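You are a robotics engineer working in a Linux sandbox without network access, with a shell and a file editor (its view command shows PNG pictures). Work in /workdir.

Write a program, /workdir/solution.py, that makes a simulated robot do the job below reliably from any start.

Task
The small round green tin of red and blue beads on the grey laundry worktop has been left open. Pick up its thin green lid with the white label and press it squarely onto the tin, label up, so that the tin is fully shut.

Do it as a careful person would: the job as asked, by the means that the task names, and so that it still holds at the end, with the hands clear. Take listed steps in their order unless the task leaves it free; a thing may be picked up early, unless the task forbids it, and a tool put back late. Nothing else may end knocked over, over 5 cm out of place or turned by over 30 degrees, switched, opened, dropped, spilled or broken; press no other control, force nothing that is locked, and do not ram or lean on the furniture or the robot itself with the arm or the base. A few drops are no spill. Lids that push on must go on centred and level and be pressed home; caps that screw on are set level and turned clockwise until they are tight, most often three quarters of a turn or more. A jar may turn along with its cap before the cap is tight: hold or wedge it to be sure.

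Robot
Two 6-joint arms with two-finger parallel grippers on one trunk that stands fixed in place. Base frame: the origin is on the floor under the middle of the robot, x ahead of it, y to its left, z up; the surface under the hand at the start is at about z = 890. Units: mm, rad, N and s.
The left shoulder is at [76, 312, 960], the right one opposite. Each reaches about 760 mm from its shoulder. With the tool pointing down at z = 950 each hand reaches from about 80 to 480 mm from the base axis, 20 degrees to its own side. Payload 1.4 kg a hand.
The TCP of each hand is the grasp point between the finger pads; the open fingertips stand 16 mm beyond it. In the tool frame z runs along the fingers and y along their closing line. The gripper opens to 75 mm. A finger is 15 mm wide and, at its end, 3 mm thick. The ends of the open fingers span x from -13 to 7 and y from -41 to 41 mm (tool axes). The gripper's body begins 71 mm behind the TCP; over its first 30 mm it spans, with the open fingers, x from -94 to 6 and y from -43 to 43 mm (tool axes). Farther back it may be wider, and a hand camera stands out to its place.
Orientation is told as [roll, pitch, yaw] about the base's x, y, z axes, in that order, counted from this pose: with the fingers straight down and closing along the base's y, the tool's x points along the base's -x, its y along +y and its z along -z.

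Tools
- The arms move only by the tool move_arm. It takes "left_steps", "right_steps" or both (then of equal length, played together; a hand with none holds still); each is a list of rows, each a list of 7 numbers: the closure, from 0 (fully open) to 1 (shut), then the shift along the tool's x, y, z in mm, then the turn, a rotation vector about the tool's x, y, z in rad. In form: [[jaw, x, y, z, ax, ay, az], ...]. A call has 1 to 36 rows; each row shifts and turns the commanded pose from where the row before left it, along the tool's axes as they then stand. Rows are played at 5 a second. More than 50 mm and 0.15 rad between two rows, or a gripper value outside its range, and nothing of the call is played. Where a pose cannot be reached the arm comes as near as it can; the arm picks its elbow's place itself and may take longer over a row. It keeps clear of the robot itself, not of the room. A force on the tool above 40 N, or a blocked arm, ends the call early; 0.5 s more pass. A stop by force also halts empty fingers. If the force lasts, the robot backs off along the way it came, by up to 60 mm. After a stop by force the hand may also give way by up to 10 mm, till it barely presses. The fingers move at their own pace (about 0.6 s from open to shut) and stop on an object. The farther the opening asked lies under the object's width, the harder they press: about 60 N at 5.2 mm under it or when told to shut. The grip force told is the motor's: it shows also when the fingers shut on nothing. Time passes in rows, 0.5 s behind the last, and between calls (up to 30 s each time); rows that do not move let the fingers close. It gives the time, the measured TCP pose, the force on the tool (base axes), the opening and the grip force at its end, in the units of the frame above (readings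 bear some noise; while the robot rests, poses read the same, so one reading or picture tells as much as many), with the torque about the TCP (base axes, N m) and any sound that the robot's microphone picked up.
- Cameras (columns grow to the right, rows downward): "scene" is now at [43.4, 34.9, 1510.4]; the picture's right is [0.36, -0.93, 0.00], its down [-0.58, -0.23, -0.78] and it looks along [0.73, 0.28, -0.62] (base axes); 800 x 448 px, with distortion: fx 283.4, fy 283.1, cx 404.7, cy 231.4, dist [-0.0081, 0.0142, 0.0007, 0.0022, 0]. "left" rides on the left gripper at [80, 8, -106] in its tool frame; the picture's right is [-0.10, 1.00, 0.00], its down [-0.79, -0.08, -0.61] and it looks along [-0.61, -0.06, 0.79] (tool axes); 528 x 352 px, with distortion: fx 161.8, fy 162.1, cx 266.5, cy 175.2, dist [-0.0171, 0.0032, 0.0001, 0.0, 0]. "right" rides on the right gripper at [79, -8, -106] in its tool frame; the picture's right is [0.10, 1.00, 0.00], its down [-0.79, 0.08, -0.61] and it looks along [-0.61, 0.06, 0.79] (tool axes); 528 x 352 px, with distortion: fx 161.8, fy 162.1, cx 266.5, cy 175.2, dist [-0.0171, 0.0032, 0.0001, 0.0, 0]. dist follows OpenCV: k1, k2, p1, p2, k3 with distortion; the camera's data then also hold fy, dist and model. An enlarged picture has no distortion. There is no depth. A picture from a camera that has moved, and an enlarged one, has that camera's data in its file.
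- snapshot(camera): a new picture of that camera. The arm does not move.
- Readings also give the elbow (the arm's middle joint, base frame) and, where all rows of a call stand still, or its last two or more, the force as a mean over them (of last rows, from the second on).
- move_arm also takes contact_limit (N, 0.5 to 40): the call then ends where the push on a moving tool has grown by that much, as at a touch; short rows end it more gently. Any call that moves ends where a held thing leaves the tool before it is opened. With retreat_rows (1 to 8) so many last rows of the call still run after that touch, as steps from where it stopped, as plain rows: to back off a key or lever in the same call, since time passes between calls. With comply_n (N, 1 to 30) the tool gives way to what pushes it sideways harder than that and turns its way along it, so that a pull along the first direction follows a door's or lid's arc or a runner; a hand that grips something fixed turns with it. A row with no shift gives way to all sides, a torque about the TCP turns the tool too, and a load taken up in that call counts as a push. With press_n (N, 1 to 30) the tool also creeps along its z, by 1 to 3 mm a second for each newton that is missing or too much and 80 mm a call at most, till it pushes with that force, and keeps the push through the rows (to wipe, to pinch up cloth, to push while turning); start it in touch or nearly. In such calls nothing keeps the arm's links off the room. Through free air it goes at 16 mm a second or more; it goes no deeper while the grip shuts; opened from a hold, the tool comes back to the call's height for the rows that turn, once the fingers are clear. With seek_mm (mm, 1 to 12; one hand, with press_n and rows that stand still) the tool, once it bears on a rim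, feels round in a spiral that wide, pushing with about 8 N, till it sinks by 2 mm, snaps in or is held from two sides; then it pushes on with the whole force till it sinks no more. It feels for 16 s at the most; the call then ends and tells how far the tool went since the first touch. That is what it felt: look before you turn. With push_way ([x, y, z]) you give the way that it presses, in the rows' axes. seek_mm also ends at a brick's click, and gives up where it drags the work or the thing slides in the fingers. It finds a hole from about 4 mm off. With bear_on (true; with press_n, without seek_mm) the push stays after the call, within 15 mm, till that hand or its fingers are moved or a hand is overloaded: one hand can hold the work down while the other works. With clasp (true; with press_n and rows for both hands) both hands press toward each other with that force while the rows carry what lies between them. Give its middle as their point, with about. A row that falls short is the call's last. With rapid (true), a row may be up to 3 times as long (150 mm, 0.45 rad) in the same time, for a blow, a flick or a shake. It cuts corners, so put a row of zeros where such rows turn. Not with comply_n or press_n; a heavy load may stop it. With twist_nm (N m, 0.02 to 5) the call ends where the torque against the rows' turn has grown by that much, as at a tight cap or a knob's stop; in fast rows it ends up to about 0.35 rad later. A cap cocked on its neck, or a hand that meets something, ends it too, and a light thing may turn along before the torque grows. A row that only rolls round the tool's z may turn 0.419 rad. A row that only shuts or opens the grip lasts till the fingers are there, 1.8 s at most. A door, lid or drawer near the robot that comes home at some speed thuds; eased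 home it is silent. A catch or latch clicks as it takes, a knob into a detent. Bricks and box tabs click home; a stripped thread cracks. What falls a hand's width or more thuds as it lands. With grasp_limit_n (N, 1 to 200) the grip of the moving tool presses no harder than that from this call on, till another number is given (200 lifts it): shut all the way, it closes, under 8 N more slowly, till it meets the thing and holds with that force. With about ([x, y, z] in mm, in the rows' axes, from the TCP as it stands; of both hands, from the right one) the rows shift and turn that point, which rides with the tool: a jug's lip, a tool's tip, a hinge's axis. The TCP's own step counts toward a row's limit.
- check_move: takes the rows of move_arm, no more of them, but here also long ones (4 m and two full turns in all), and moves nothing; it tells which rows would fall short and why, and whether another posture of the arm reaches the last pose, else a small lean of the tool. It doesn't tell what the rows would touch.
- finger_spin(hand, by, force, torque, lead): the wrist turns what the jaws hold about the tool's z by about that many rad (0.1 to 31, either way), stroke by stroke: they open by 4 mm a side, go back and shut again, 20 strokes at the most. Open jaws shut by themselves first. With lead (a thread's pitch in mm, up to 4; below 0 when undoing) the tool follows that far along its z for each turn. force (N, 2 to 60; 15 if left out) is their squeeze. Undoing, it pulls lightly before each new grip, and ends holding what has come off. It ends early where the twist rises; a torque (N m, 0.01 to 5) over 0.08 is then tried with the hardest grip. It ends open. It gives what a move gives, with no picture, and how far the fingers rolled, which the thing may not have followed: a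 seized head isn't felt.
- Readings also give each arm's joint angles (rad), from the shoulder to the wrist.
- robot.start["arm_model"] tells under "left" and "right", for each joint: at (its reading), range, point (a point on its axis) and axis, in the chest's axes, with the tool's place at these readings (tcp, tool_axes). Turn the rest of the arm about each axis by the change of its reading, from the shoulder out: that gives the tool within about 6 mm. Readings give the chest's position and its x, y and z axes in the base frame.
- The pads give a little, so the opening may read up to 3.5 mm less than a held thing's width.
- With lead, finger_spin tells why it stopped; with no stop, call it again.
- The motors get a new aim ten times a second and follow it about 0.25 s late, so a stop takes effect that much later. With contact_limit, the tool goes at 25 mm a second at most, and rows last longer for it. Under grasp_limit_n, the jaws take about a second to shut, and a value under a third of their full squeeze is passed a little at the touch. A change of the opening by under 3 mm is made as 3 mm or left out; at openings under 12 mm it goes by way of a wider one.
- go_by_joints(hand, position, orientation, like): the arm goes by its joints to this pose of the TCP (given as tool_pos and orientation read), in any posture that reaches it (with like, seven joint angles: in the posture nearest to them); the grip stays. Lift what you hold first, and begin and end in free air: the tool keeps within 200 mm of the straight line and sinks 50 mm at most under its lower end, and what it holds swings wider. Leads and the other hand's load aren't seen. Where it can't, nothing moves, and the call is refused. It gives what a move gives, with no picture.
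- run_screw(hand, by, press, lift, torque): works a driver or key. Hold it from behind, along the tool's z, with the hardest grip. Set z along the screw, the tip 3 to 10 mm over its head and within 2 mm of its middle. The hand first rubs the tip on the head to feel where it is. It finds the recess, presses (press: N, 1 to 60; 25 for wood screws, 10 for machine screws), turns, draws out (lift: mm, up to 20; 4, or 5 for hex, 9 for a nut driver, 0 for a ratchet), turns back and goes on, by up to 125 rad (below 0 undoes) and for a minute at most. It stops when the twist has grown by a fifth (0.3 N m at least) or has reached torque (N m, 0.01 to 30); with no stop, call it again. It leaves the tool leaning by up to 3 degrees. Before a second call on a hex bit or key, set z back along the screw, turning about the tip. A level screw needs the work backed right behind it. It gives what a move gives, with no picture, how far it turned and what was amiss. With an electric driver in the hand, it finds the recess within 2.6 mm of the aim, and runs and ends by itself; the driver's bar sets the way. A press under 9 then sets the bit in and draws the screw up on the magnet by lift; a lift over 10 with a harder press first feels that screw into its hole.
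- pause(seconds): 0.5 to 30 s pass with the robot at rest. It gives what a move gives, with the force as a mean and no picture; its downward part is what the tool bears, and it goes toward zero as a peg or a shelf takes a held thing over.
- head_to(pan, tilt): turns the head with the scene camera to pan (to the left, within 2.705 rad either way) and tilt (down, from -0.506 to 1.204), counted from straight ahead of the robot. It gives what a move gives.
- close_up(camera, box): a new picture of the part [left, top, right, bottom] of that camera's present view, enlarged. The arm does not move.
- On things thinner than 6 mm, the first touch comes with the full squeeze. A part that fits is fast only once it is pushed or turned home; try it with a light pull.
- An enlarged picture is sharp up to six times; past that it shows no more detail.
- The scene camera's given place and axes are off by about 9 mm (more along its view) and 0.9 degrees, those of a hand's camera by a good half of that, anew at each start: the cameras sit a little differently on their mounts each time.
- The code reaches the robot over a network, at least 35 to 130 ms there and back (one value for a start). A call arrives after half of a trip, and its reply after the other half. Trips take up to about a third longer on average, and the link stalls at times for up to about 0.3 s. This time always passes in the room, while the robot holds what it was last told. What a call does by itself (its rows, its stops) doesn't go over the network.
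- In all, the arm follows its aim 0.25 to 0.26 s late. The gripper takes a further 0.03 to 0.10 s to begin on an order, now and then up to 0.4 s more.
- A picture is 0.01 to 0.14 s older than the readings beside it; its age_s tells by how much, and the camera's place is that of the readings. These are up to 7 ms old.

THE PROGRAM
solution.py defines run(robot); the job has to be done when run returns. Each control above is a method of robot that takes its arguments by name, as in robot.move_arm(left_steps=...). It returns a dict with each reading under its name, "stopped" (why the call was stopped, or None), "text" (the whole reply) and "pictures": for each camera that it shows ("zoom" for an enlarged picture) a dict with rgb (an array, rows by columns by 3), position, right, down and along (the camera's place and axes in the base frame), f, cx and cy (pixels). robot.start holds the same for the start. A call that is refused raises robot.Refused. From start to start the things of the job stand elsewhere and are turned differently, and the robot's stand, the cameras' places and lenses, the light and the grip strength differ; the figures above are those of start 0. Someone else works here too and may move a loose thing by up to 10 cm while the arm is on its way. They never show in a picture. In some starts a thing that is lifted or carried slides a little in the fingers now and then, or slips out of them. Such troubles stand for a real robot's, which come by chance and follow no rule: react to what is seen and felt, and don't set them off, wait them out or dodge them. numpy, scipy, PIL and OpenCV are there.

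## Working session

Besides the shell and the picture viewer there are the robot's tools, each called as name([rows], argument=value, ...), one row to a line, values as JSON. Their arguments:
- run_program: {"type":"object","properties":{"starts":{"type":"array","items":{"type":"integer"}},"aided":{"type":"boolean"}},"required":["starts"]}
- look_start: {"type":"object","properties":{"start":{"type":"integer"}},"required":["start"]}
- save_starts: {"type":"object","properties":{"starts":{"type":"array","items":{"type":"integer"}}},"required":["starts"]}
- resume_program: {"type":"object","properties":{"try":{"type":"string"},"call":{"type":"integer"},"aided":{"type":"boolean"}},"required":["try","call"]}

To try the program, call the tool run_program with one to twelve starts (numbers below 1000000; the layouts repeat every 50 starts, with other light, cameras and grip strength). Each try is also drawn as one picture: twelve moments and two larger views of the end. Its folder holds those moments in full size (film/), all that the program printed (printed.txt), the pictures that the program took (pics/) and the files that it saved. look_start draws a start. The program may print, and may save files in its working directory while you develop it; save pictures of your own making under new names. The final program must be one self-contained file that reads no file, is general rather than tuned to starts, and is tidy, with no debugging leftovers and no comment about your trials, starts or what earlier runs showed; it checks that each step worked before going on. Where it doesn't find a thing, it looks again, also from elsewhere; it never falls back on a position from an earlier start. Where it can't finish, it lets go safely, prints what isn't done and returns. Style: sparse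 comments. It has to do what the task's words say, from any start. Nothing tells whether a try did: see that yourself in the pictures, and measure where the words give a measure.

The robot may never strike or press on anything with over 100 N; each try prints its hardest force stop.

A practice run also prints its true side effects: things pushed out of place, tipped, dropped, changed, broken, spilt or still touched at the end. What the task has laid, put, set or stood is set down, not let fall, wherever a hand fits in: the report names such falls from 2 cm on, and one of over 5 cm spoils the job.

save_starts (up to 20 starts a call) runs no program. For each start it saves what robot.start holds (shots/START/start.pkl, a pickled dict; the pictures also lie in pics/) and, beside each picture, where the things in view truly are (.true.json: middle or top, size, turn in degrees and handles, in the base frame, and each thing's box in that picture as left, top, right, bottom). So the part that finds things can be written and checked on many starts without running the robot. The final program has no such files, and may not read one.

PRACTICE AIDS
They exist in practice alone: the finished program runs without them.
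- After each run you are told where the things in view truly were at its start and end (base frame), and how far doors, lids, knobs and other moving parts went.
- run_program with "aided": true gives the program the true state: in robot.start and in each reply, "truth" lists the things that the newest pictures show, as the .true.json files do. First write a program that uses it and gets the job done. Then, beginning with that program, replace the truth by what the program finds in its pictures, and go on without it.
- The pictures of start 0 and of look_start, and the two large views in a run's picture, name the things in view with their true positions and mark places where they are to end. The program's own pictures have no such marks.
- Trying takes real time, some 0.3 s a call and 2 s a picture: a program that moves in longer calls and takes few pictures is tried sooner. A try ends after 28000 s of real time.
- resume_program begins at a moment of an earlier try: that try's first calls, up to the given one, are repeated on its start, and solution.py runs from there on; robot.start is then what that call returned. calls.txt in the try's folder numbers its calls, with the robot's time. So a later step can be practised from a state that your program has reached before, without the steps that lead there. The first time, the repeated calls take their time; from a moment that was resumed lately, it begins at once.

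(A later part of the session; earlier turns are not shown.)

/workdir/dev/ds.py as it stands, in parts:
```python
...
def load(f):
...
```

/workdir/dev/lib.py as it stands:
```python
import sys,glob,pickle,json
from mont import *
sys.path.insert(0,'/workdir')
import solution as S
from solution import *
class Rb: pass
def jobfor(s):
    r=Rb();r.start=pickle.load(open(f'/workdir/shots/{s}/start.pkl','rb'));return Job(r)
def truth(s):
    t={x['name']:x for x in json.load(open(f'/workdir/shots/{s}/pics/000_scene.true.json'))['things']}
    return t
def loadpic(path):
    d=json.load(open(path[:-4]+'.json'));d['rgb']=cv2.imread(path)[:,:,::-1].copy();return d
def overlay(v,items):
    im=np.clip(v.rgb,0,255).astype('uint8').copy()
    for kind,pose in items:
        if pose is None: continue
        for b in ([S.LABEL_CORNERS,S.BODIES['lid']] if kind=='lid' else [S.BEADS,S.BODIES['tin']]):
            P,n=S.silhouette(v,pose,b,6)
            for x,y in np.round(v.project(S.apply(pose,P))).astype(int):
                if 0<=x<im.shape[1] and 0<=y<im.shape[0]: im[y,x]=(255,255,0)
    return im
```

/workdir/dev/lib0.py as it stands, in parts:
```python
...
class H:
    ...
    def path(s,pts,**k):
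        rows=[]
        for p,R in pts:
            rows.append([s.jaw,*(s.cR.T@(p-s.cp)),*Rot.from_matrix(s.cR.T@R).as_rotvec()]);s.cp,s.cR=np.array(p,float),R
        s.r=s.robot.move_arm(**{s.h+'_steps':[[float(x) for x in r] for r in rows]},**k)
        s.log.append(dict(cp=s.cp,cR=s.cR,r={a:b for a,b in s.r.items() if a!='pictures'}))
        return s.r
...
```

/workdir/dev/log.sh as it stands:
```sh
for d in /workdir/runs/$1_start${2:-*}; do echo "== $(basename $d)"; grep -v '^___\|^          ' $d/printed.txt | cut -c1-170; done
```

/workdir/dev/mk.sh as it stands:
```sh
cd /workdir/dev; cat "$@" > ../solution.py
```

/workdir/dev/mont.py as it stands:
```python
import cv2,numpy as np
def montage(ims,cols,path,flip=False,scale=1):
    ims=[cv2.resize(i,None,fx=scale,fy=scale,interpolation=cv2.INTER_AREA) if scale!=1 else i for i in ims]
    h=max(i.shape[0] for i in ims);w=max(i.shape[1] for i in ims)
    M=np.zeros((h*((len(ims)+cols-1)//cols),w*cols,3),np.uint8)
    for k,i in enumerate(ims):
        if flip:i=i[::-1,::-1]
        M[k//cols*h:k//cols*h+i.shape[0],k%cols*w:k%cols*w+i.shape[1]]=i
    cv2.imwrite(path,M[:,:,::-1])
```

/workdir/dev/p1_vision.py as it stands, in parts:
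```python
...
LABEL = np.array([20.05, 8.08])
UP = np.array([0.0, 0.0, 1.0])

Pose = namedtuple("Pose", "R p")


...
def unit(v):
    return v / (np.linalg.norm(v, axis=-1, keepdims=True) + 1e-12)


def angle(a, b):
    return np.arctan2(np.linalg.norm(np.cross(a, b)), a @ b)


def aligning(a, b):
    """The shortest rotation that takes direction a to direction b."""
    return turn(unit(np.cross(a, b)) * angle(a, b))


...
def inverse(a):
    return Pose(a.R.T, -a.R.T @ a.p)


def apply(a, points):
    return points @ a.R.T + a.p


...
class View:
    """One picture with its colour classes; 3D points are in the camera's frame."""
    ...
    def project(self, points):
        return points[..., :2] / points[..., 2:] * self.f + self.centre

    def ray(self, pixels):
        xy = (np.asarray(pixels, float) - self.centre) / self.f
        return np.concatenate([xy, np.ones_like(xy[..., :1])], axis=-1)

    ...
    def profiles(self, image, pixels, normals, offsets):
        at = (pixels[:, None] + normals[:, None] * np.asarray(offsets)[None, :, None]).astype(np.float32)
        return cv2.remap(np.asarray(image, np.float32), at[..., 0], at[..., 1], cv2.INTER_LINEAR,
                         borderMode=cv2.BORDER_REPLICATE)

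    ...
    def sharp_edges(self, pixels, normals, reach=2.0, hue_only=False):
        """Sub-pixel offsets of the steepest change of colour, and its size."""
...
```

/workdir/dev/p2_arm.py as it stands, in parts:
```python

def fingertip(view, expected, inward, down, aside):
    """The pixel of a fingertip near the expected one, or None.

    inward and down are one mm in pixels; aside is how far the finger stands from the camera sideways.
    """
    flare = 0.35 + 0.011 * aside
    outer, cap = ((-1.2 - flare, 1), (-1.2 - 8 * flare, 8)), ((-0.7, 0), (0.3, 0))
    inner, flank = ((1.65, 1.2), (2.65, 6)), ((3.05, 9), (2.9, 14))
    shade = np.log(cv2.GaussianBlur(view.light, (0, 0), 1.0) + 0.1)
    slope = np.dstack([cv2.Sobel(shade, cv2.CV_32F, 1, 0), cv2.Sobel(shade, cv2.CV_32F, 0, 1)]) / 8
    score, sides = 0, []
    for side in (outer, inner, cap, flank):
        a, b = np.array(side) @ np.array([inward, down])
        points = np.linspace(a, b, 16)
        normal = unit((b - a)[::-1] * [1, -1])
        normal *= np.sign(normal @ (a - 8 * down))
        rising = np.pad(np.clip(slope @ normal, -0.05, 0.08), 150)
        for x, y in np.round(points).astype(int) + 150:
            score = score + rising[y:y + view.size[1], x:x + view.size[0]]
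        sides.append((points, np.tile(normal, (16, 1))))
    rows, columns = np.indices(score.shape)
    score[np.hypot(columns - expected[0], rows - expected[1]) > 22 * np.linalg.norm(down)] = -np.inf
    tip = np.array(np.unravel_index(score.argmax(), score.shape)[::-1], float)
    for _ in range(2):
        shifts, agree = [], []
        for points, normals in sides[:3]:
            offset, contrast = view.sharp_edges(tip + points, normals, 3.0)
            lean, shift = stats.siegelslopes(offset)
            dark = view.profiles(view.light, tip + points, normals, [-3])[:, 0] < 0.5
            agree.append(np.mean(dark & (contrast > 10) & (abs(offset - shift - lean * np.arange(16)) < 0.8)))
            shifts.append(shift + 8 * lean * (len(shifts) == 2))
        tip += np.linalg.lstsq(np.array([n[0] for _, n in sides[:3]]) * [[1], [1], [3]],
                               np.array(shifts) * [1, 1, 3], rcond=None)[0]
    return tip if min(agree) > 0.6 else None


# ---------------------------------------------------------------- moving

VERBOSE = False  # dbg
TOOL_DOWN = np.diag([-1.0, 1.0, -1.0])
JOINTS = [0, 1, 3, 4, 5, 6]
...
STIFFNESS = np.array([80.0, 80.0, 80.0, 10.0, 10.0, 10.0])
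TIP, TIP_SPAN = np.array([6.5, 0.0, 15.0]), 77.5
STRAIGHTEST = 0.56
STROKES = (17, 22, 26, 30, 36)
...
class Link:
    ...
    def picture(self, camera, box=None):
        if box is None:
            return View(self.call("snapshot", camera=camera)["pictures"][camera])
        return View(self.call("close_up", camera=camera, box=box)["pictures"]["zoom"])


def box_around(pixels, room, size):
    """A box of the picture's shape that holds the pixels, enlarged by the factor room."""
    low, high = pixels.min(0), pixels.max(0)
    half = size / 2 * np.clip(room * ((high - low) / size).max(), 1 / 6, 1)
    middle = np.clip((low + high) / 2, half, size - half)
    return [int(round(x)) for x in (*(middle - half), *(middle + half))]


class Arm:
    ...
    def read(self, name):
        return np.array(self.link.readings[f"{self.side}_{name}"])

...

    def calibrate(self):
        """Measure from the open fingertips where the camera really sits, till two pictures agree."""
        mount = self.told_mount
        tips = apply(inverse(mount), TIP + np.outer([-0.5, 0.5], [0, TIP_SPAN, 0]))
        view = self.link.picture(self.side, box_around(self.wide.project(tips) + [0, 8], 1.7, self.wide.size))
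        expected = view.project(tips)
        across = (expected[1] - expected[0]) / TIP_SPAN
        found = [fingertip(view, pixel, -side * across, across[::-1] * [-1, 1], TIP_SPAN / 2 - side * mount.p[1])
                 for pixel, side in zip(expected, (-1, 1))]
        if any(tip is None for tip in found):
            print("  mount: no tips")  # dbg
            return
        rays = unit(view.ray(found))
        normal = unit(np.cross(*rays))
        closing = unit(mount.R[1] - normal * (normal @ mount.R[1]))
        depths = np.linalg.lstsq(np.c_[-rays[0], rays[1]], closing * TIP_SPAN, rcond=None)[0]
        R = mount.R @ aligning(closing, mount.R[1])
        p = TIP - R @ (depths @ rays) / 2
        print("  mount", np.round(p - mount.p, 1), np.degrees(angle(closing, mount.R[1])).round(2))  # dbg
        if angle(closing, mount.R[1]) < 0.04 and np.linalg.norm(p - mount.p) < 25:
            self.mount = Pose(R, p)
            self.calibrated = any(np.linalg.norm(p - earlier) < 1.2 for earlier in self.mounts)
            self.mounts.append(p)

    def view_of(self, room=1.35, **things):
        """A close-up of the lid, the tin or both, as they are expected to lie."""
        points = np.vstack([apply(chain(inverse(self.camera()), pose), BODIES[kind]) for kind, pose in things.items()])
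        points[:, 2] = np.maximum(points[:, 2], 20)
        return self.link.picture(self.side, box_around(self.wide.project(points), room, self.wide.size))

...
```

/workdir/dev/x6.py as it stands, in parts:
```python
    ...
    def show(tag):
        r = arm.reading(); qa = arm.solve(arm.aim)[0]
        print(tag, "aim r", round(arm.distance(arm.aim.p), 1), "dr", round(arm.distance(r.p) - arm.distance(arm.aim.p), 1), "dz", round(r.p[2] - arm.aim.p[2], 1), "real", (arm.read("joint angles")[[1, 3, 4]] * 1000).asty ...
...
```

```bash
cd /workdir/runs; for d in 02[6-9]_* 03*; do echo "$d $(grep -m2 'mount' $d/printed.txt | tr '\n' ' ')"; done | cut -c1-140
```

```text
026_start4   mount [-2.4  6.4  8.2] 0.23   mount [-2.4  6.4  8.2] 0.26 
026_start6   mount [ 3.2 -4.2  1.7] 0.58   mount [ 3.2 -4.2  1.7] 0.57 
027_start0   mount [0.2 0.9 1.5] 0.68   mount [0.2 0.9 1.5] 0.68 
027_start1   mount [ 2.7  1.7 -1.3] 0.02   mount [ 2.7  1.7 -1.3] 0.01 
027_start11   mount [ 1.7  4.1 -1.3] 0.17   mount [ 1.6  4.1 -1.2] 0.16 
027_start12   mount [ 0.3  2.2 -2.7] 0.1   mount [ 0.3  2.2 -2.7] 0.1 
027_start2   mount [ 3.6 -4.5  2.4] 0.3   mount [ 3.6 -4.5  2.3] 0.34 
027_start4   mount [-2.4  6.4  8.2] 0.23   mount [-2.4  6.5  8.2] 0.26 
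027_start5   mount [1.2 7.5 2.6] 0.34   mount [1.2 7.5 2.6] 0.34 
027_start7   mount [-2.2  2.8  3.9] 0.25   mount [-2.3  2.8  4. ] 0.27 
028_start13   mount [ 0.8  4.4 -3. ] 0.03   mount [ 0.9  4.4 -3. ] 0.02 
028_start16   mount [ 9.8 -6.2 -5.7] 0.03   mount [ 9.8 -6.2 -5.6] 0.0 
028_start19   mount [-9.9 -7.4  3.6] 0.37   mount [-9.9 -7.4  3.6] 0.37 
028_start23   mount [-1.2  3.3  5.2] 0.05   mount: no tips 
028_start26   mount [-3.9  3.4  0.1] 0.25   mount [-4.   3.4  0.1] 0.24 
028_start4   mount [-2.4  6.4  8.2] 0.22   mount [-2.4  6.5  8.2] 0.24 
028_start8   mount [-7.7  0.9  5.6] 0.08   mount [-7.7  0.9  5.6] 0.08 
028_start9   mount [ 1.2  5.2 -2.3] 0.54   mount [ 1.2  5.2 -2.3] 0.56 
029_start23   mount [-1.2  3.3  5.2] 0.05   mount [-1.1  3.3  5.2] 0.14 
030_start13   mount [ 0.8  4.4 -3. ] 0.03   mount [ 0.9  4.4 -3. ] 0.02 
030_start8   mount [-7.7  0.9  5.6] 0.08   mount [-7.7  0.9  5.6] 0.08 
031_start10   mount [ 8.4  1.  -6.8] 0.21   mount: no tips 
031_start14   mount [ 5.6  0.2 -2.1] 0.27   mount [ 5.6  0.2 -2.1] 0.27 
031_start15   mount [ 0.7 -4.7  6.4] 0.39   mount [ 0.7 -4.7  6.4] 0.39 
031_start17   mount [-1.2  1.4  2.9] 0.29   mount [-1.2  1.4  2.9] 0.3 
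031_start18   mount [ 1.6 -2.2 -1.1] 0.2   mount [ 1.6 -2.2 -1.1] 0.21 
031_start20   mount [-0.6  2.  -1.4] 0.57   mount [-0.6  2.  -1.4] 0.58 
031_start21   mount [ 9.  -6.4  0.2] 0.05   mount [ 9.  -6.4  0.2] 0.04 
031_start22   mount [-2.8  5.3 11.3] 0.28   mount [-2.8  5.3 11.3] 0.27 
031_start24   mount: no tips   mount: no tips 
031_start25   mount [ 5.8 -2.1 -1.2] 0.24   mount [ 5.8 -2.1 -1.2] 0.25 
031_start27   mount [ 1.2 -4.6  6.3] 0.08   mount [ 1.2 -4.6  6.2] 0.08 
031_start28   mount [-10.4   2.2   5.3] 0.19   mount [-10.4   2.2   5.3] 0.18 
```

```bash
cd /workdir/dev; cat > z1.py <<'E'
from lib import *
im=cv2.imread('../runs/031_start24/pics/010_zoom.png')
a=im[60:160,420:520];b=im[95:195,45:145]
o=np.hstack([cv2.resize((np.clip(x/255,0,1)**0.6*255).astype('uint8'),None,fx=6,fy=6,interpolation=cv2.INTER_CUBIC) for x in (b,a)])
cv2.imwrite('../pics/a.png',o)
E
python z1.py
```

```text
(no output)
```

View /workdir/pics/a.png

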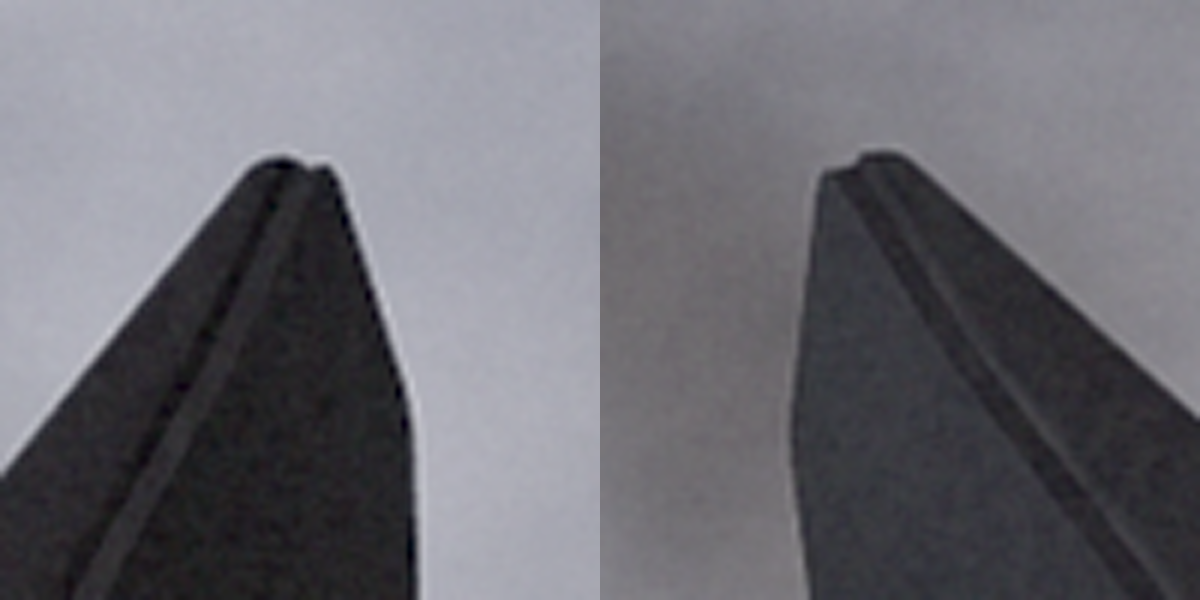

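```bash
cd /workdir/dev; cp p2_arm.py p2_arm.bak31; python - <<'E'
s=open('p2_arm.py').read()
old=s[s.index('def fingertip'):s.index('# ---------------------------------------------------------------- moving')]
new='''def fingertip(view, expected, inward, down, aside):
    """The pixel of a fingertip near the expected one, and the share of its edges that show.

    inward and down are one mm in pixels; aside is how far the finger stands from the camera sideways.
    """
    flare = 0.35 + 0.011 * aside
    outer, cap = ((-1.2 - flare, 1), (-1.2 - 8 * flare, 8)), ((-0.7, 0), (0.3, 0))
    inner, flank = ((1.65, 1.2), (2.65, 6)), ((3.05, 9), (2.9, 14))
    shade = np.log(cv2.GaussianBlur(view.light, (0, 0), 1.0) + 0.1)
    slope = np.dstack([cv2.Sobel(shade, cv2.CV_32F, 1, 0), cv2.Sobel(shade, cv2.CV_32F, 0, 1)]) / 8
    score, sides = 0, []
    for side in (outer, inner, cap, flank):
        a, b = np.array(side) @ np.array([inward, down])
        points = np.linspace(a, b, 16)
        normal = unit((b - a)[::-1] * [1, -1])
        normal *= np.sign(normal @ (a - 8 * down))
        rising = np.pad(np.clip(slope @ normal, -0.05, 0.08), 200)
        for x, y in np.round(points).astype(int) + 200:
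            score = score + rising[y:y + view.size[1], x:x + view.size[0]]
        sides.append((points, np.tile(normal, (16, 1))))
    rows, columns = np.indices(score.shape)
    score[np.hypot(columns - expected[0], rows - expected[1]) > 32 * np.linalg.norm(down)] = -np.inf
    tip = np.array(np.unravel_index(score.argmax(), score.shape)[::-1], float)
    for _ in range(3):
        shifts, agree = [], []
        for k, (points, normals) in enumerate(sides[:3]):
            offset, contrast = view.sharp_edges(tip + points, normals, 3.0)
            lean, shift = stats.siegelslopes(offset)
            dark = view.profiles(view.light, tip + points, normals, [-3])[:, 0] < 0.5
            agree.append(np.mean(dark & (contrast > 10) & (abs(offset - shift - lean * np.arange(16)) < 0.8)))
            shifts.append(shift + 8 * lean * (k == 2))
            points += normals * lean * np.arange(16)[:, None] * (k < 2)
        tip += np.linalg.lstsq(np.array([n[0] for _, n in sides[:3]]) * [[1], [1], [3]],
                               np.array(shifts) * [1, 1, 3], rcond=None)[0]
    return tip, min(agree)


def mount_from_tips(view, told):
    """The camera's pose on the tool as the open fingertips show it, or None."""
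    mount = told
    for _ in range(2):
        expected = view.project(apply(inverse(mount), OPEN_TIPS))
        across = (expected[1] - expected[0]) / TIP_SPAN
        found, shares = zip(*(
            fingertip(view, pixel, -side * across, across[::-1] * [-1, 1], TIP_SPAN / 2 - side * mount.p[1])
            for pixel, side in zip(expected, (-1, 1))))
        rays = unit(view.ray(found))
        normal = unit(np.cross(*rays))
        closing = unit(told.R[1] - normal * (normal @ told.R[1]))
        depths = np.linalg.lstsq(np.c_[-rays[0], rays[1]], closing * TIP_SPAN, rcond=None)[0]
        R = told.R @ aligning(closing, told.R[1])
        mount = Pose(R, TIP - R @ (depths @ rays) / 2)
        if angle(closing, told.R[1]) > 0.05 or np.linalg.norm(mount.p - told.p) > 40:
            return None
    return mount if min(shares) > 0.55 else None


'''
s=s.replace(old,new)
old=s[s.index('    def calibrate'):s.index('    def view_of')]
new='''    def calibrate(self):
        """Measure where the camera really sits, till two pictures agree."""
        tips = self.wide.project(apply(inverse(self.mount), OPEN_TIPS)) + [0, 8]
        view = self.link.picture(self.side, box_around(tips, 1.6 if self.mounts else 2.1, self.wide.size))
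        mount = mount_from_tips(view, self.told_mount)
        print("  mount", mount and np.round(mount.p - self.told_mount.p, 1))  # dbg
        if mount:
            self.mount = mount
            self.calibrated = any(np.linalg.norm(mount.p - earlier) < 1.2 for earlier in self.mounts)
            self.mounts.append(mount.p)

'''
s=s.replace(old,new)
s=s.replace("TIP, TIP_SPAN = np.array([6.5, 0.0, 15.0]), 77.5\n","")
open('p2_arm.py','w').write(s)
v=open('p1_vision.py').read()
v=v.replace("UP = np.array([0.0, 0.0, 1.0])\n","UP = np.array([0.0, 0.0, 1.0])\nTIP, TIP_SPAN = np.array([6.5, 0.0, 15.0]), 77.5\nOPEN_TIPS = TIP + np.outer([-0.5, 0.5], [0, TIP_SPAN, 0])\n")
open('p1_vision.py','w').write(v)
E
sh mk.sh p1_vision.py p2_arm.py p3_job.py
cat > ft2.py <<'E'
from lib import *
import re,os
rng=np.random.default_rng(0)
for d in sorted(glob.glob('../runs/02[7-8]_*')+glob.glob('../runs/031_*')):
    st=int(d.split('start')[1])
    if not os.path.exists(f'../shots/{st}'): continue
    j=jobfor(st)
    calls=[l.split()[-1] for l in open(d+'/calls.txt')]
    pics=sorted(glob.glob(d+'/pics/*_zoom.json'))
    out=[]
    for arm in j.arms:
        tips=arm.wide.project(apply(inverse(arm.told_mount),OPEN_TIPS))+[0,8]
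        box=box_around(tips,1.7,arm.wide.size)
        fz=arm.wide.f[0]*528/(box[2]-box[0]); cx=(arm.wide.centre[0]-box[0])*528/(box[2]-box[0])
        for p in pics:
            J=json.load(open(p))
            if abs(J['f']-fz)<4 and abs(J['cx']-cx)<4 and np.sign(J['position'][1]+ (80 if arm.side=='left' else -80))==(1 if arm.side=='left' else -1):
                v=View(loadpic(p[:-5]+'.png'))
                m=mount_from_tips(v,arm.told_mount)
                errs=[]
                if m:
                  for _ in range(3):
                    t=Pose(arm.told_mount.R,m.p+arm.told_mount.R@(rng.normal(size=3)*[7,7,14]))
                    m2=mount_from_tips(v,t)
                    errs.append((np.linalg.norm(t.p-m.p).round().item(),m2 and np.linalg.norm(m2.p-m.p).round(1).item()))
                out.append(f"   {arm.side} {os.path.basename(p)[:3]} {m and (m.p-arm.told_mount.p).round(1)} {errs}")
                if len(out)>=3:break
    print(os.path.basename(d));print('\n'.join(out))
E
time python ft2.py
```

```text
027_start0
   left 008 [0.2 0.9 1.5] [(9.0, 0.0), (6.0, 0.0), (15.0, 0.0)]
   left 012 [0.2 0.9 1.5] [(10.0, 0.0), (24.0, 0.0), (8.0, 0.0)]
027_start1
   left 008 None []
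   left 011 None []
   right 008 [ 2.7  1.7 -1.3] [(8.0, 0.0), (12.0, 0.0), (12.0, 0.0)]
027_start11
   left 008 [ 1.7  4.1 -1.3] [(8.0, 0.0), (8.0, 0.0), (6.0, 0.0)]
   left 011 [ 1.6  4.1 -1.3] [(12.0, 0.0), (25.0, 0.0), (12.0, 0.0)]
027_start12
   left 010 [ 0.3  2.1 -2.7] [(29.0, 0.0), (16.0, 0.0), (12.0, 0.0)]
   left 014 [ 0.3  2.2 -2.7] [(11.0, 0.0), (13.0, 0.0), (26.0, 0.0)]
   right 114 [1.7 1.8 3. ] [(6.0, 0.0), (17.0, 0.0), (18.0, 0.0)]
027_start2
   right 010 [ 3.6 -4.5  2.4] [(27.0, 0.0), (17.0, 0.0), (14.0, 0.0)]
   right 014 [ 3.6 -4.5  2.3] [(16.0, 0.0), (13.0, 0.0), (26.0, 0.0)]
027_start4
   right 008 [-2.5  6.4  8.3] [(13.0, 0.0), (15.0, 0.0), (19.0, 0.0)]
   right 011 [-2.5  6.4  8.3] [(17.0, 0.0), (14.0, 0.0), (13.0, 0.0)]
027_start5
   left 011 None []
   right 008 [1.2 7.4 2.6] [(18.0, 0.0), (3.0, 0.0), (21.0, 0.0)]
   right 011 [1.2 7.4 2.6] [(18.0, 0.0), (8.0, 0.0), (15.0, 0.0)]
027_start7
   left 012 None []
   right 008 [-2.3  2.8  4. ] [(13.0, 0.0), (11.0, 0.0), (10.0, 0.0)]
   right 012 [-2.3  2.7  4. ] [(20.0, 0.0), (19.0, 0.0), (7.0, 0.0)]
028_start13
   right 011 [ 0.9  4.4 -3.1] [(27.0, 0.0), (16.0, 0.0), (12.0, 0.0)]
   right 014 [ 0.9  4.4 -3.1] [(21.0, 0.0), (17.0, 0.0), (18.0, 0.0)]
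028_start16
   right 011 [ 9.9 -6.2 -5.8] [(26.0, 0.0), (21.0, 0.0), (20.0, 0.0)]
   right 015 [ 9.8 -6.1 -5.6] [(8.0, 0.0), (21.0, 0.0), (16.0, 0.0)]
028_start19
   left 010 [-9.9 -7.4  3.7] [(11.0, 0.0), (8.0, 0.0), (11.0, 0.0)]
   left 015 [-9.9 -7.4  3.7] [(23.0, 0.0), (9.0, 0.0), (17.0, 0.0)]
   right 088 [ 9.7  0.6 -2.3] [(11.0, 0.0), (16.0, 0.0), (7.0, 0.0)]
028_start23
   right 008 [-1.3  3.3  5.2] [(22.0, 0.0), (20.0, 0.0), (9.0, 0.0)]
   right 011 None []
   right 015 [-1.3  3.3  5.2] [(13.0, 0.0), (35.0, 0.0), (10.0, 0.0)]
028_start26
   left 014 None []
   right 009 [-4.   3.4  0.2] [(12.0, 0.0), (13.0, 0.0), (26.0, 0.0)]
   right 014 [-4.   3.4  0.2] [(28.0, 0.0), (28.0, 0.0), (15.0, 0.0)]
028_start4
   right 008 [-2.5  6.4  8.3] [(13.0, 0.0), (19.0, 0.0), (9.0, 0.0)]
   right 012 [-2.5  6.4  8.3] [(15.0, 0.0), (8.0, 0.0), (20.0, 0.0)]
028_start8
   left 011 [-7.8  0.9  5.7] [(9.0, 0.0), (10.0, 0.0), (15.0, 0.0)]
   left 015 [-7.8  0.9  5.7] [(23.0, 0.0), (12.0, 0.0), (19.0, 0.0)]
028_start9
   left 007 [ 1.2  5.2 -2.3] [(12.0, 0.0), (41.0, None), (16.0, 0.0)]
   left 011 [ 1.2  5.2 -2.3] [(18.0, 0.0), (15.0, 0.0), (9.0, 0.0)]
031_start10
   right 008 [ 8.4  1.  -6.9] [(15.0, 0.0), (12.0, 0.0), (26.0, 0.0)]
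   right 011 None []
   right 015 [ 8.4  1.  -6.9] [(5.0, 0.0), (7.0, 0.0), (18.0, 0.0)]
031_start14
   right 008 [ 5.7  0.2 -2.1] [(7.0, 0.0), (9.0, 0.0), (10.0, 0.0)]
   right 011 [ 5.7  0.2 -2.1] [(9.0, 0.0), (5.0, 0.0), (14.0, 0.0)]
031_start15
   right 011 [ 0.6 -4.6  6.4] [(6.0, 0.0), (18.0, 0.0), (14.0, 0.0)]
   right 015 [ 0.6 -4.6  6.4] [(11.0, 0.0), (10.0, 0.0), (25.0, 0.0)]
031_start17
   left 010 [-1.2  1.4  2.9] [(19.0, 0.0), (12.0, 0.0), (15.0, 0.0)]
   left 014 [-1.2  1.4  2.9] [(22.0, 0.0), (15.0, 0.0), (12.0, 0.0)]
031_start18
   right 008 [ 1.6 -2.2 -1.2] [(8.0, 0.0), (19.0, 0.0), (13.0, 0.0)]
   right 011 [ 1.6 -2.2 -1.2] [(17.0, 0.0), (12.0, 0.0), (15.0, 0.0)]
031_start20
   right 008 [-0.6  1.9 -1.4] [(10.0, 0.0), (7.0, 0.0), (6.0, 0.0)]
   right 011 [-0.6  1.9 -1.4] [(14.0, 0.0), (9.0, 0.0), (26.0, 0.0)]
031_start21
   right 009 [ 9.  -6.4  0.2] [(19.0, 0.0), (3.0, 0.0), (42.0, None)]
   right 012 [ 9.  -6.4  0.1] [(8.0, 0.0), (9.0, 0.0), (21.0, 0.0)]
031_start22
   left 015 None []
   right 011 [-2.8  5.2 11.4] [(16.0, 0.0), (17.0, 0.0), (20.0, 0.0)]
   right 015 [-2.8  5.2 11.4] [(8.0, 0.0), (23.0, 0.0), (11.0, 0.0)]
031_start24
   left 010 [-19.9  -5.1  14.3] [(29.0, 0.0), (14.0, 0.0), (4.0, 0.0)]
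   left 015 [-19.9  -5.1  14.3] [(12.0, 0.0), (12.0, 0.0), (10.0, 0.0)]
   left 020 [-19.9  -5.1  14.3] [(29.0, 0.0), (18.0, 0.0), (6.0, 0.0)]
031_start25
   right 008 [ 5.8 -2.1 -1.2] [(35.0, 0.0), (22.0, 0.0), (11.0, 0.0)]
   right 011 [ 5.8 -2.1 -1.2] [(28.0, 0.0), (15.0, 0.0), (17.0, 0.0)]
031_start27
   right 008 [ 1.2 -4.6  6.3] [(20.0, 0.0), (6.0, 0.0), (17.0, 0.0)]
   right 012 [ 1.2 -4.6  6.3] [(16.0, 0.0), (21.0, 0.0), (16.0, 0.0)]
031_start28
   left 011 None []
   right 008 [-10.5   2.2   5.4] [(9.0, 0.0), (12.0, 0.0), (8.0, 0.0)]
   right 011 [-10.5   2.2   5.4] [(16.0, 0.0), (31.0, 0.0), (11.0, 0.0)]
real	0m47.469s
user	0m45.277s
sys	0m2.292s
```

```bash
cd /workdir/dev; sh log.sh 031 25; sh log.sh 031 18
```

```text
== 031_start25
  scene lid [486.  28. 894.] 0.85
  scene tin [381. -70. 907.] 0.85
  mount [ 5.8 -2.1 -1.2] 0.24
  mount [ 5.8 -2.1 -1.2] 0.25
  plan right [28.  0.] lid [473.  17. 896.] tin [368. -76. 909.]
    hover [10.2  8.6] h 42.2 askew 2.5 sh 0.96 elbow 1.2 gap [  6.2   8.7 -42.2] 
    hover [ 1.6 -1.2] h 17.0 askew 0.3 sh 0.95 elbow 1.22 gap [ -0.4  -1.1 -17. ] 
    hover [ 2.2 -1.5] h 12.7 askew 0.3 sh 0.95 elbow 1.22 gap [  0.7  -1.5 -12.7] 
    hover [ 2.4 -1.5] h 14.4 askew 0.7 sh 0.95 elbow 1.21 gap [  0.6  -1.5 -14.4] 
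    hover [ 1.8 -0.8] h 16.5 askew 0.8 sh 0.96 elbow 1.2 gap [ -0.2  -0.8 -16.5] 
    hover [1.6 0.1] h 12.1 askew 1.0 sh 0.97 elbow 1.19 gap [  0.2   0.1 -12.1] 
   down tip-lid [-1.8 -0.4 -2.1] n [0. 0.] z 897.0 sh 0.96 w 67.0 0.0 F [3.3 2.4 1.9]
   down tip-lid [-2.1 -0.4 -3.5] n [0.2 0. ] z 896.9 sh 0.97 w 67.0 0.2 F [-1.3 -0.5  1.9]
   down tip-lid [-2.1 -0.4 -3.4] n [0.2 0.1] z 896.6 sh 0.96 w 67.0 0.0 F [-4.7 -3.5  0.9]
   hold tip-lid [-2.1 -0.1 -3.5] n [0.1 0.1] z 896.8 sh 0.93 w 57.4 33.0
   hold tip-lid [-1.9 -0.1 -3.6] n [-3.3  0.1] z 928.6 sh 0.91 w 57.4 33.4
   hold tip-lid [-2.6  0.1 -2.3] n [-2.8 -2.6] z 932.2 sh 0.90 w 57.4 32.9
Starting over: the lid sits badly in the fingers.
   seated? along 7.3 side -1.0 w -16.6 tilt 3.6 0.88
  set down at [468.  20. 897.]
  scene lid [486.  28. 894.] 0.85
  scene tin [381. -70. 907.] 0.81
  plan right [28.  0.] lid [470.  19. 896.] tin [364. -74. 910.]
    hover [9.1 1.7] h 41.8 askew 3.1 sh 0.95 elbow 1.17 gap [  5.2   1.8 -41.8] 
    hover [-1.   0.8] h 19.1 askew 0.4 sh 0.96 elbow 1.21 gap [ -3.2   0.8 -19.1] 
   down tip-lid [ 0.8 -0.7 -1.4] n [0.  0.2] z 896.8 sh 0.96 w 66.1 0.0 F [-5.1 -4.4 -0.4]
   down tip-lid [ 0.5 -0.6 -3.5] n [-0.   0.2] z 896.7 sh 0.96 w 66.1 0.0 F [-1.7 -1.2  2.3]
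   down tip-lid [ 0.5 -0.6 -3.5] n [-0.1  0.2] z 896.6 sh 0.96 w 66.1 0.0 F [-1.2 -1.9  1.8]
   hold tip-lid [ 0.5 -0.1 -3.6] n [-0.1  0.1] z 897.0 sh 0.93 w 57.4 35.8
   hold tip-lid [ 0.7 -0.1 -3.5] n [-3.6  0.2] z 931.9 sh 0.91 w 57.4 35.5
    hover [-0.1 -4.2] h 17.7 askew 0.7 sh 0.88 elbow 1.93 gap [ -1.8  -4.2 -17.7] 
    hover [ 1.3 -0.4] h 17.3 askew 0.3 sh 0.95 elbow 1.93 gap [ -0.4  -0.3 -17.3] 
    hover [0.3 0.1] h 13.7 askew 0.4 sh 0.96 elbow 1.93 gap [ -1.1   0.1 -13.7] 
   lean 0.0 pitch 28.3 tin [367. -78. 909.]
   hold tip-lid [ 0.6 -0.1 -3.6] n [ 0.6 -0.1] z 914.9 sh 0.89 w 57.4 35.2
    landed [ 1.5 -0.2 -2.6] 0.79 
      press 17 lead [ 0.    0.08  0.07  0.13  0.02 -0.  ] dq [ 2 -1  3 -4  2  0] False
   # 115.0 heard: snap
      press 22 lead [ 0.    0.1   0.09  0.17  0.02 -0.01] dq [ 1  3  4 -5  2 -1] True
   seated? along 0.6 side -0.0 w -0.1 tilt 0.3 0.94
The lid has snapped home and the tin is shut.
== 031_start18
  scene tin [ 675. -195.  907.] 0.92
  scene lid [486. -23. 894.] 0.86
  mount [ 1.6 -2.2 -1.1] 0.2
  mount [ 1.6 -2.2 -1.1] 0.21
  plan right [39.  0.] lid [471. -35. 894.] tin [ 653. -209.  907.]
    hover [13.7  0.1] h 44.4 askew 3.5 sh 0.9 elbow 1.65 gap [  8.8   0.2 -44.4] 
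    hover [1.7 0.8] h 20.6 askew 0.3 sh 0.93 elbow 1.68 gap [ -1.    0.9 -20.6] 
    hover [1.4 0.8] h 13.8 askew 0.3 sh 0.93 elbow 1.68 gap [ -0.5   0.8 -13.8] 
   down tip-lid [-2.2 -0.8 -2.3] n [ 0. -0.] z 891.0 sh 0.89 w 67.0 0.0 F [-1.7 -2.1  0.4]
   down tip-lid [-2.7 -0.8 -3.9] n [-0.  0.] z 891.0 sh 0.90 w 67.0 0.1 F [0.5 0.6 3.2]
   down tip-lid [-2.7 -0.8 -3.9] n [-0.  0.] z 890.8 sh 0.89 w 67.0 0.2 F [-2.4 -2.2  3.3]
   hold tip-lid [-2.7 -0.2 -3.9] n [0.1 0. ] z 890.9 sh 0.90 w 58.1 31.1
   hold tip-lid [-2.3 -0.1 -4.1] n [-4.   0.1] z 925.8 sh 0.88 w 58.1 31.1
   # 40.3 stopped in row 8 (right hand): the held thing left the tool; the commanded pose is now the measured one
Starting over: the right arm did not finish a move (stopped in row 8 (right hand): the held thing left the tool; the commanded pose is now the measured one).
  scene tin [ 675. -196.  907.] 0.91
  scene lid [523. -57. 894.] 0.86
  plan right [40.  0.] lid [509. -66. 894.] tin [ 654. -204.  907.]
    hover [14.1 -0.1] h 44.9 askew 3.7 sh 0.92 elbow 1.59 gap [  9.3  -0.1 -44.9] 
    hover [-0.2 -2.1] h 20.5 askew 0.3 sh 0.9 elbow 1.61 gap [ -2.9  -2.1 -20.5] 
    hover [ 1.  -0.9] h 14.7 askew 0.2 sh 0.9 elbow 1.61 gap [ -1.   -0.8 -14.7] 
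   down tip-lid [-1.   0.8 -1.2] n [-0.1  0. ] z 891.0 sh 0.89 w 66.6 0.1 F [-4.6 -2.8  0.6]
   down tip-lid [-2.   0.8 -3.9] n [-0. -0.] z 890.8 sh 0.92 w 66.6 0.0 F [-3.6 -1.1  1.7]
   down tip-lid [-2.   0.8 -3.9] n [-0. -0.] z 890.8 sh 0.92 w 66.4 0.1 F [-0.7  0.3  2.9]
   hold tip-lid [-4.5 -0.2 -4.6] n [0.  1.2] z 891.5 sh 0.90 w 57.8 31.1
   hold tip-lid [-4.2 -0.2 -5. ] n [-4.   1.2] z 925.9 sh 0.86 w 57.8 31.5
    hover [5.6 1.8] h 17.1 askew 0.4 sh 0.9 elbow 0.87 gap [  4.4   1.8 -17.1] 
    hover [1.3 1.9] h 16.5 askew 0.2 sh 0.91 elbow 0.83 gap [  0.2   1.9 -16.5] 
    hover [-0.5  1.8] h 16.0 askew 0.3 sh 0.93 elbow 0.83 gap [ -1.6   1.9 -16. ] 
    hover [0.9 0.9] h 12.0 askew 0.3 sh 0.85 elbow 0.85 gap [  0.   1. -12.] 
    hover [-0.1  0.5] h 12.7 askew 0.4 sh 0.93 elbow 0.84 gap [ -1.    0.5 -12.7] 
   lean 0.0 pitch 40.1 tin [ 658. -197.  904.]
   hold tip-lid [-4.5 -0.1 -4.7] n [-0.7 -0.1] z 911.0 sh 0.78 w 57.8 31.8
    landed [-0.4 -0.1 -1.4] 0.7 
   # 101.7 heard: snap
      press 17 lead [ 0.    0.13  0.08  0.22  0.01 -0.  ] dq [-1  5 -3  6 -1 -2] True
   seated? along 0.8 side 0.0 w -0.2 tilt 0.1 0.94
The lid has snapped home and the tin is shut.
```

run_program(starts=[24,3,29,50,51,52,53,54,55,56,57,58])

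```text
start 24: the program ran to its end; ended at 73 s after 59 calls; force stops 0; side effects: none; picture: runs/032_start24/film.png
truly, at the start (base frame, mm): small notions tin middle [513.0, -56.0, 899.0], turned -75.0 degrees; washing machine power button middle [404.0, -250.0, 760.0], slid to -0.0 (shut 0.0, open 2.0); washing machine start button middle [404.0, -355.0, 760.0], slid to -0.0 (shut 0.0, open 2.0); washing machine program dial middle [396.0, -95.0, 776.0], turned to -0.0 degrees (shut 0.0, open 315.0); washing machine soap drawer middle [487.0, 86.0, 770.0], slid to 0.0 (shut 0.0, open 200.0); thimble middle [617.0, -200.0, 900.0], turned 90.0 degrees; sock middle [647.0, 395.0, 895.0], its own corners (two of the hem, then the upper outer ends) [[799.0, 513.0, 899.0], [597.0, 470.0, 892.0], [532.0, 232.0, 893.0], [611.0, 218.0, 894.0]], the middle of its top edge [676.0, 438.0, 892.0], 100% lying open; notions tin lid middle [570.0, 70.0, 892.0], turned 90.0 degrees
truly, at the end (base frame, mm): small notions tin middle [510.0, -57.0, 899.0], turned -75.0 degrees; washing machine power button middle [404.0, -250.0, 760.0], slid to -0.0 (shut 0.0, open 2.0); washing machine start button middle [404.0, -355.0, 760.0], slid to -0.0 (shut 0.0, open 2.0); washing machine program dial middle [396.0, -95.0, 776.0], turned to -0.0 degrees (shut 0.0, open 315.0); notions tin lid middle [510.0, -57.0, 911.0], turned 75.0 degrees; thimble middle [617.0, -200.0, 900.0], turned 90.0 degrees; sock middle [647.0, 395.0, 895.0], its own corners (two of the hem, then the upper outer ends) [[799.0, 513.0, 899.0], [597.0, 470.0, 892.0], [532.0, 232.0, 893.0], [611.0, 218.0, 894.0]], the middle of its top edge [676.0, 438.0, 892.0], 100% lying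 open; washing machine soap drawer middle [487.0, 86.0, 770.0], slid to 0.0 (shut 0.0, open 200.0)
truly, parts that move: washing machine power button slides from 0 (shut) to 2 (open) mm: -0 at the start, -0 to -0 on the way, -0 at the end; washing machine start button slides from 0 (shut) to 2 (open) mm: -0 at the start, -0 to -0 on the way, -0 at the end; washing machine program dial turns from 0 (shut) to 315 (open) degrees: -0 at the start, -0 to -0 on the way, -0 at the end; washing machine soap drawer slides from 0 (shut) to 200 (open) mm: 0 at the start, 0 to 0 on the way, 0 at the end; washer water valve turns from 0 (shut) to 90 (open) degrees: 0 at the start, 0 to 0 on the way, 0 at the end
2
The lid has snapped home and the tin is shut.
                                                                                                                                                                                                                                                                                                                                                                                                                                                                                                                                                                                                                                                                                                                                                                                                                                                                                                                                                                                                                                                                                                                                                                                                                                                                                                                                                                                                                                                                                                                                                                                                                                                                                                         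                                                                                                                                                                                                                                                                                                                                                                                                                                                                                                                                                                                                                                                                                                                                                                                                                                         .

start 3: the program ran to its end; ended at 74 s after 58 calls; force stops 0; side effects: none; picture: runs/032_start3/film.png
truly, at the start (base frame, mm): small notions tin middle [454.0, -51.0, 899.0], turned -153.0 degrees; thimble middle [517.0, -200.0, 900.0], turned 90.0 degrees; sock middle [547.0, 395.0, 895.0], its own corners (two of the hem, then the upper outer ends) [[699.0, 513.0, 899.0], [497.0, 470.0, 892.0], [432.0, 232.0, 893.0], [511.0, 218.0, 894.0]], the middle of its top edge [576.0, 438.0, 892.0], 100% lying open; notions tin lid middle [470.0, 70.0, 892.0], turned 90.0 degrees; washing machine power button middle [304.0, -250.0, 760.0], slid to -0.0 (shut 0.0, open 2.0); washing machine start button middle [304.0, -355.0, 760.0], slid to -0.0 (shut 0.0, open 2.0); washing machine soap drawer middle [387.0, 86.0, 770.0], slid to 0.0 (shut 0.0, open 200.0); laundry capsule middle [795.0, -183.0, 898.0], turned 151.0 degrees; laundry capsule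 middle [793.0, -122.0, 899.0], turned 131.0 degrees; washing machine program dial middle [296.0, -95.0, 776.0], turned to -0.0 degrees (shut 0.0, open 315.0); laundry capsule middle [800.0, -57.0, 898.0], turned 111.0 degrees; laundry capsule middle [793.0, 0.0, 899.0], turned 90.0 degrees
truly, at the end (base frame, mm): small notions tin middle [454.0, -51.0, 899.0], turned -153.0 degrees; thimble middle [517.0, -200.0, 900.0], turned 90.0 degrees; sock middle [547.0, 395.0, 895.0], its own corners (two of the hem, then the upper outer ends) [[699.0, 513.0, 899.0], [497.0, 470.0, 892.0], [432.0, 232.0, 893.0], [511.0, 218.0, 894.0]], the middle of its top edge [576.0, 438.0, 892.0], 100% lying open; washing machine start button middle [304.0, -355.0, 760.0], slid to -0.0 (shut 0.0, open 2.0); washing machine power button middle [304.0, -250.0, 760.0], slid to -0.0 (shut 0.0, open 2.0); notions tin lid middle [454.0, -51.0, 911.0], turned 80.0 degrees; washing machine soap drawer middle [387.0, 86.0, 770.0], slid to 0.0 (shut 0.0, open 200.0); washing machine program dial middle [296.0, -95.0, 776.0], turned to -0.0 degrees (shut 0.0, open 315.0)
truly, parts that move: washing machine power button slides from 0 (shut) to 2 (open) mm: -0 at the start, -0 to -0 on the way, -0 at the end; washing machine start button slides from 0 (shut) to 2 (open) mm: -0 at the start, -0 to -0 on the way, -0 at the end; washing machine soap drawer slides from 0 (shut) to 200 (open) mm: 0 at the start, 0 to 0 on the way, 0 at the end; washing machine program dial turns from 0 (shut) to 315 (open) degrees: -0 at the start, -0 to -0 on the way, -0 at the end; washer water valve turns from 0 (shut) to 90 (open) degrees: 0 at the start, 0 to 0 on the way, 0 at the end
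8
The lid has snapped home and the tin is shut.
                                                                                                                                                                                                                                                                                                                                                                                                                                                                                                                                                                                                                                                                                                                                                                                                                                                                                                                                                                                                                                                                                                                                                                                                                                                                                                                                                                                                                                                                                                                                                                                                                                                                                                                                                                                                                                                                                                                                                                                                                                                                                                                                                                                                                                                                                                                                                                                                                                                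                                                                                                  .

start 29: the program ran to its end; ended at 77 s after 54 calls; force stops 0; side effects: none; picture: runs/032_start29/film.png
truly, at the start (base frame, mm): small notions tin middle [607.0, -133.0, 899.0], turned -119.0 degrees; thimble middle [517.0, -200.0, 900.0], turned 90.0 degrees; washing machine power button middle [304.0, -250.0, 760.0], slid to -0.0 (shut 0.0, open 2.0); washing machine start button middle [304.0, -355.0, 760.0], slid to -0.0 (shut 0.0, open 2.0); sock middle [547.0, 395.0, 895.0], its own corners (two of the hem, then the upper outer ends) [[699.0, 513.0, 899.0], [497.0, 470.0, 892.0], [432.0, 232.0, 893.0], [511.0, 218.0, 894.0]], the middle of its top edge [576.0, 438.0, 892.0], 100% lying open; laundry capsule middle [795.0, -183.0, 898.0], turned 151.0 degrees; laundry capsule middle [793.0, -122.0, 899.0], turned 131.0 degrees; washing machine program dial middle [296.0, -95.0, 776.0], turned to -0.0 degrees (shut 0.0, open 315.0); notions tin lid middle [470.0, 70.0, 892.0], turned 90.0 degrees; laundry capsule middle [800.0, -57.0, 898.0], turned 111.0 degrees; laundry capsule middle [793.0, 0.0, 899.0], turned 90.0 degrees
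truly, at the end (base frame, mm): small notions tin middle [610.0, -132.0, 899.0], turned -119.0 degrees; thimble middle [517.0, -200.0, 900.0], turned 90.0 degrees; washing machine start button middle [304.0, -355.0, 760.0], slid to -0.0 (shut 0.0, open 2.0); washing machine power button middle [304.0, -250.0, 760.0], slid to -0.0 (shut 0.0, open 2.0); sock middle [547.0, 395.0, 895.0], its own corners (two of the hem, then the upper outer ends) [[699.0, 513.0, 899.0], [497.0, 470.0, 892.0], [432.0, 232.0, 893.0], [511.0, 218.0, 894.0]], the middle of its top edge [576.0, 438.0, 892.0], 100% lying open; notions tin lid middle [610.0, -132.0, 911.0], turned 65.0 degrees; washing machine program dial middle [296.0, -95.0, 776.0], turned to -0.0 degrees (shut 0.0, open 315.0)
truly, parts that move: washing machine power button slides from 0 (shut) to 2 (open) mm: -0 at the start, -0 to -0 on the way, -0 at the end; washing machine start button slides from 0 (shut) to 2 (open) mm: -0 at the start, -0 to -0 on the way, -0 at the end; washing machine program dial turns from 0 (shut) to 315 (open) degrees: -0 at the start, -0 to -0 on the way, -0 at the end; washing machine soap drawer slides from 0 (shut) to 200 (open) mm: 0 at the start, 0 to 0 on the way, 0 at the end; washer water valve turns from 0 (shut) to 90 (open) degrees: 0 at the start, 0 to 0 on the way, 0 at the end
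9
The lid has snapped home and the tin is shut.
                                                                                                                                                                                                                                                                                                                                                                                                                                                                                                                                                                                                                                                                                                                                                                                                                                                                                                                                                                                                                                                                                                                                                                                                                                                                                                                                                                                                                                                                                                                                                                                                                                                                                                                                                                                                                                                                                                                                                                                                                                                                                                                                                                                                                                                                                                                                                                                                                                                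                                                                                                  .

start 50: the program ran to its end; ended at 62 s after 59 calls; force stops 0; side effects: none; picture: runs/032_start50/film.png
truly, at the start (base frame, mm): small notions tin middle [566.0, 90.0, 899.0], turned 16.0 degrees; thimble middle [517.0, -200.0, 900.0], turned 90.0 degrees; sock middle [547.0, 395.0, 895.0], its own corners (two of the hem, then the upper outer ends) [[699.0, 513.0, 899.0], [497.0, 470.0, 892.0], [432.0, 232.0, 893.0], [511.0, 218.0, 894.0]], the middle of its top edge [576.0, 438.0, 892.0], 100% lying open; washing machine power button middle [304.0, -250.0, 760.0], slid to -0.0 (shut 0.0, open 2.0); washing machine start button middle [304.0, -355.0, 760.0], slid to -0.0 (shut 0.0, open 2.0); laundry capsule middle [795.0, -183.0, 898.0], turned 151.0 degrees; laundry capsule middle [793.0, -122.0, 899.0], turned 131.0 degrees; washing machine program dial middle [296.0, -95.0, 776.0], turned to -0.0 degrees (shut 0.0, open 315.0); notions tin lid middle [470.0, 70.0, 892.0], turned 90.0 degrees; laundry capsule middle [800.0, -57.0, 898.0], turned 111.0 degrees; laundry capsule middle [793.0, 0.0, 899.0], turned 90.0 degrees
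truly, at the end (base frame, mm): small notions tin middle [564.0, 92.0, 899.0], turned 16.0 degrees; thimble middle [517.0, -200.0, 900.0], turned 90.0 degrees; sock middle [547.0, 395.0, 895.0], its own corners (two of the hem, then the upper outer ends) [[699.0, 513.0, 899.0], [497.0, 470.0, 892.0], [432.0, 232.0, 893.0], [511.0, 218.0, 894.0]], the middle of its top edge [576.0, 438.0, 892.0], 100% lying open; washing machine power button middle [304.0, -250.0, 760.0], slid to -0.0 (shut 0.0, open 2.0); washing machine start button middle [304.0, -355.0, 760.0], slid to -0.0 (shut 0.0, open 2.0); notions tin lid middle [564.0, 92.0, 911.0], turned 97.0 degrees; laundry capsule middle [795.0, -183.0, 898.0], turned 151.0 degrees; laundry capsule middle [793.0, -122.0, 899.0], turned 131.0 degrees; washing machine soap drawer middle [387.0, 86.0, 770.0], slid to 0.0 (shut 0.0, open 200.0); washing machine program dial middle [296.0, -95.0, 776.0], turned to -0.0 degrees (shut 0.0, open 315.0); laundry capsule middle [800.0, -57.0, 898.0], turned 111.0 degrees; laundry capsule middle [793.0, 0.0, 899.0], turned 90.0 degrees
truly, parts that move: washing machine power button slides from 0 (shut) to 2 (open) mm: -0 at the start, -0 to -0 on the way, -0 at the end; washing machine start button slides from 0 (shut) to 2 (open) mm: -0 at the start, -0 to -0 on the way, -0 at the end; washing machine program dial turns from 0 (shut) to 315 (open) degrees: -0 at the start, -0 to -0 on the way, -0 at the end; washing machine soap drawer slides from 0 (shut) to 200 (open) mm: 0 at the start, 0 to 0 on the way, 0 at the end; washer water valve turns from 0 (shut) to 90 (open) degrees: 0 at the start, 0 to 0 on the way, 0 at the end
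6
The lid has snapped home and the tin is shut.
                                                                                                                                                                                                                                                                                                                                                                                                                                                                                                                                                                                                                                                                                                                                                                                                                                                                                                                                                                                                                                                                                                                                                                                                                                                                                                                                                                                                                                                                                                                                                                                                                                                                                                                                                                                                                                                                                                                                                                                                                                                                                                                                                                                                                                                                                                                                                                                                                                                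                                                                                                  .

start 51: the program ran to its end; ended at 78 s after 73 calls; force stops 0; side effects: none; picture: runs/032_start51/film.png
truly, at the start (base frame, mm): small notions tin middle [479.0, -98.0, 899.0], turned -101.0 degrees; thimble middle [517.0, -200.0, 900.0], turned 90.0 degrees; sock middle [547.0, 395.0, 895.0], its own corners (two of the hem, then the upper outer ends) [[699.0, 513.0, 899.0], [497.0, 470.0, 892.0], [432.0, 232.0, 893.0], [511.0, 218.0, 894.0]], the middle of its top edge [576.0, 438.0, 892.0], 100% lying open; laundry capsule middle [795.0, -183.0, 898.0], turned 151.0 degrees; laundry capsule middle [793.0, -122.0, 899.0], turned 131.0 degrees; washing machine program dial middle [296.0, -95.0, 776.0], turned to -0.0 degrees (shut 0.0, open 315.0); notions tin lid middle [470.0, 70.0, 892.0], turned 90.0 degrees; laundry capsule middle [800.0, -57.0, 898.0], turned 111.0 degrees; laundry capsule middle [793.0, 0.0, 899.0], turned 90.0 degrees
truly, at the end (base frame, mm): small notions tin middle [479.0, -98.0, 899.0], turned -101.0 degrees; thimble middle [517.0, -200.0, 900.0], turned 90.0 degrees; notions tin lid middle [479.0, -98.0, 911.0], turned 74.0 degrees; washing machine start button middle [304.0, -355.0, 760.0], slid to -0.0 (shut 0.0, open 2.0); washing machine power button middle [304.0, -250.0, 760.0], slid to -0.0 (shut 0.0, open 2.0); sock middle [547.0, 395.0, 895.0], its own corners (two of the hem, then the upper outer ends) [[699.0, 513.0, 899.0], [497.0, 470.0, 892.0], [432.0, 232.0, 893.0], [511.0, 218.0, 894.0]], the middle of its top edge [576.0, 438.0, 892.0], 100% lying open; washing machine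 program dial middle [296.0, -95.0, 776.0], turned to -0.0 degrees (shut 0.0, open 315.0)
truly, parts that move: washing machine program dial turns from 0 (shut) to 315 (open) degrees: -0 at the start, -0 to -0 on the way, -0 at the end; washing machine start button slides from 0 (shut) to 2 (open) mm: -0 at the start, -0 to -0 on the way, -0 at the end; washing machine soap drawer slides from 0 (shut) to 200 (open) mm: 0 at the start, 0 to 0 on the way, 0 at the end; washer water valve turns from 0 (shut) to 90 (open) degrees: 0 at the start, 0 to 0 on the way, 0 at the end; washing machine power button slides from 0 (shut) to 2 (open) mm: -0 at the start, -0 to -0 on the way, -0 at the end
8
The lid has snapped home and the tin is shut.
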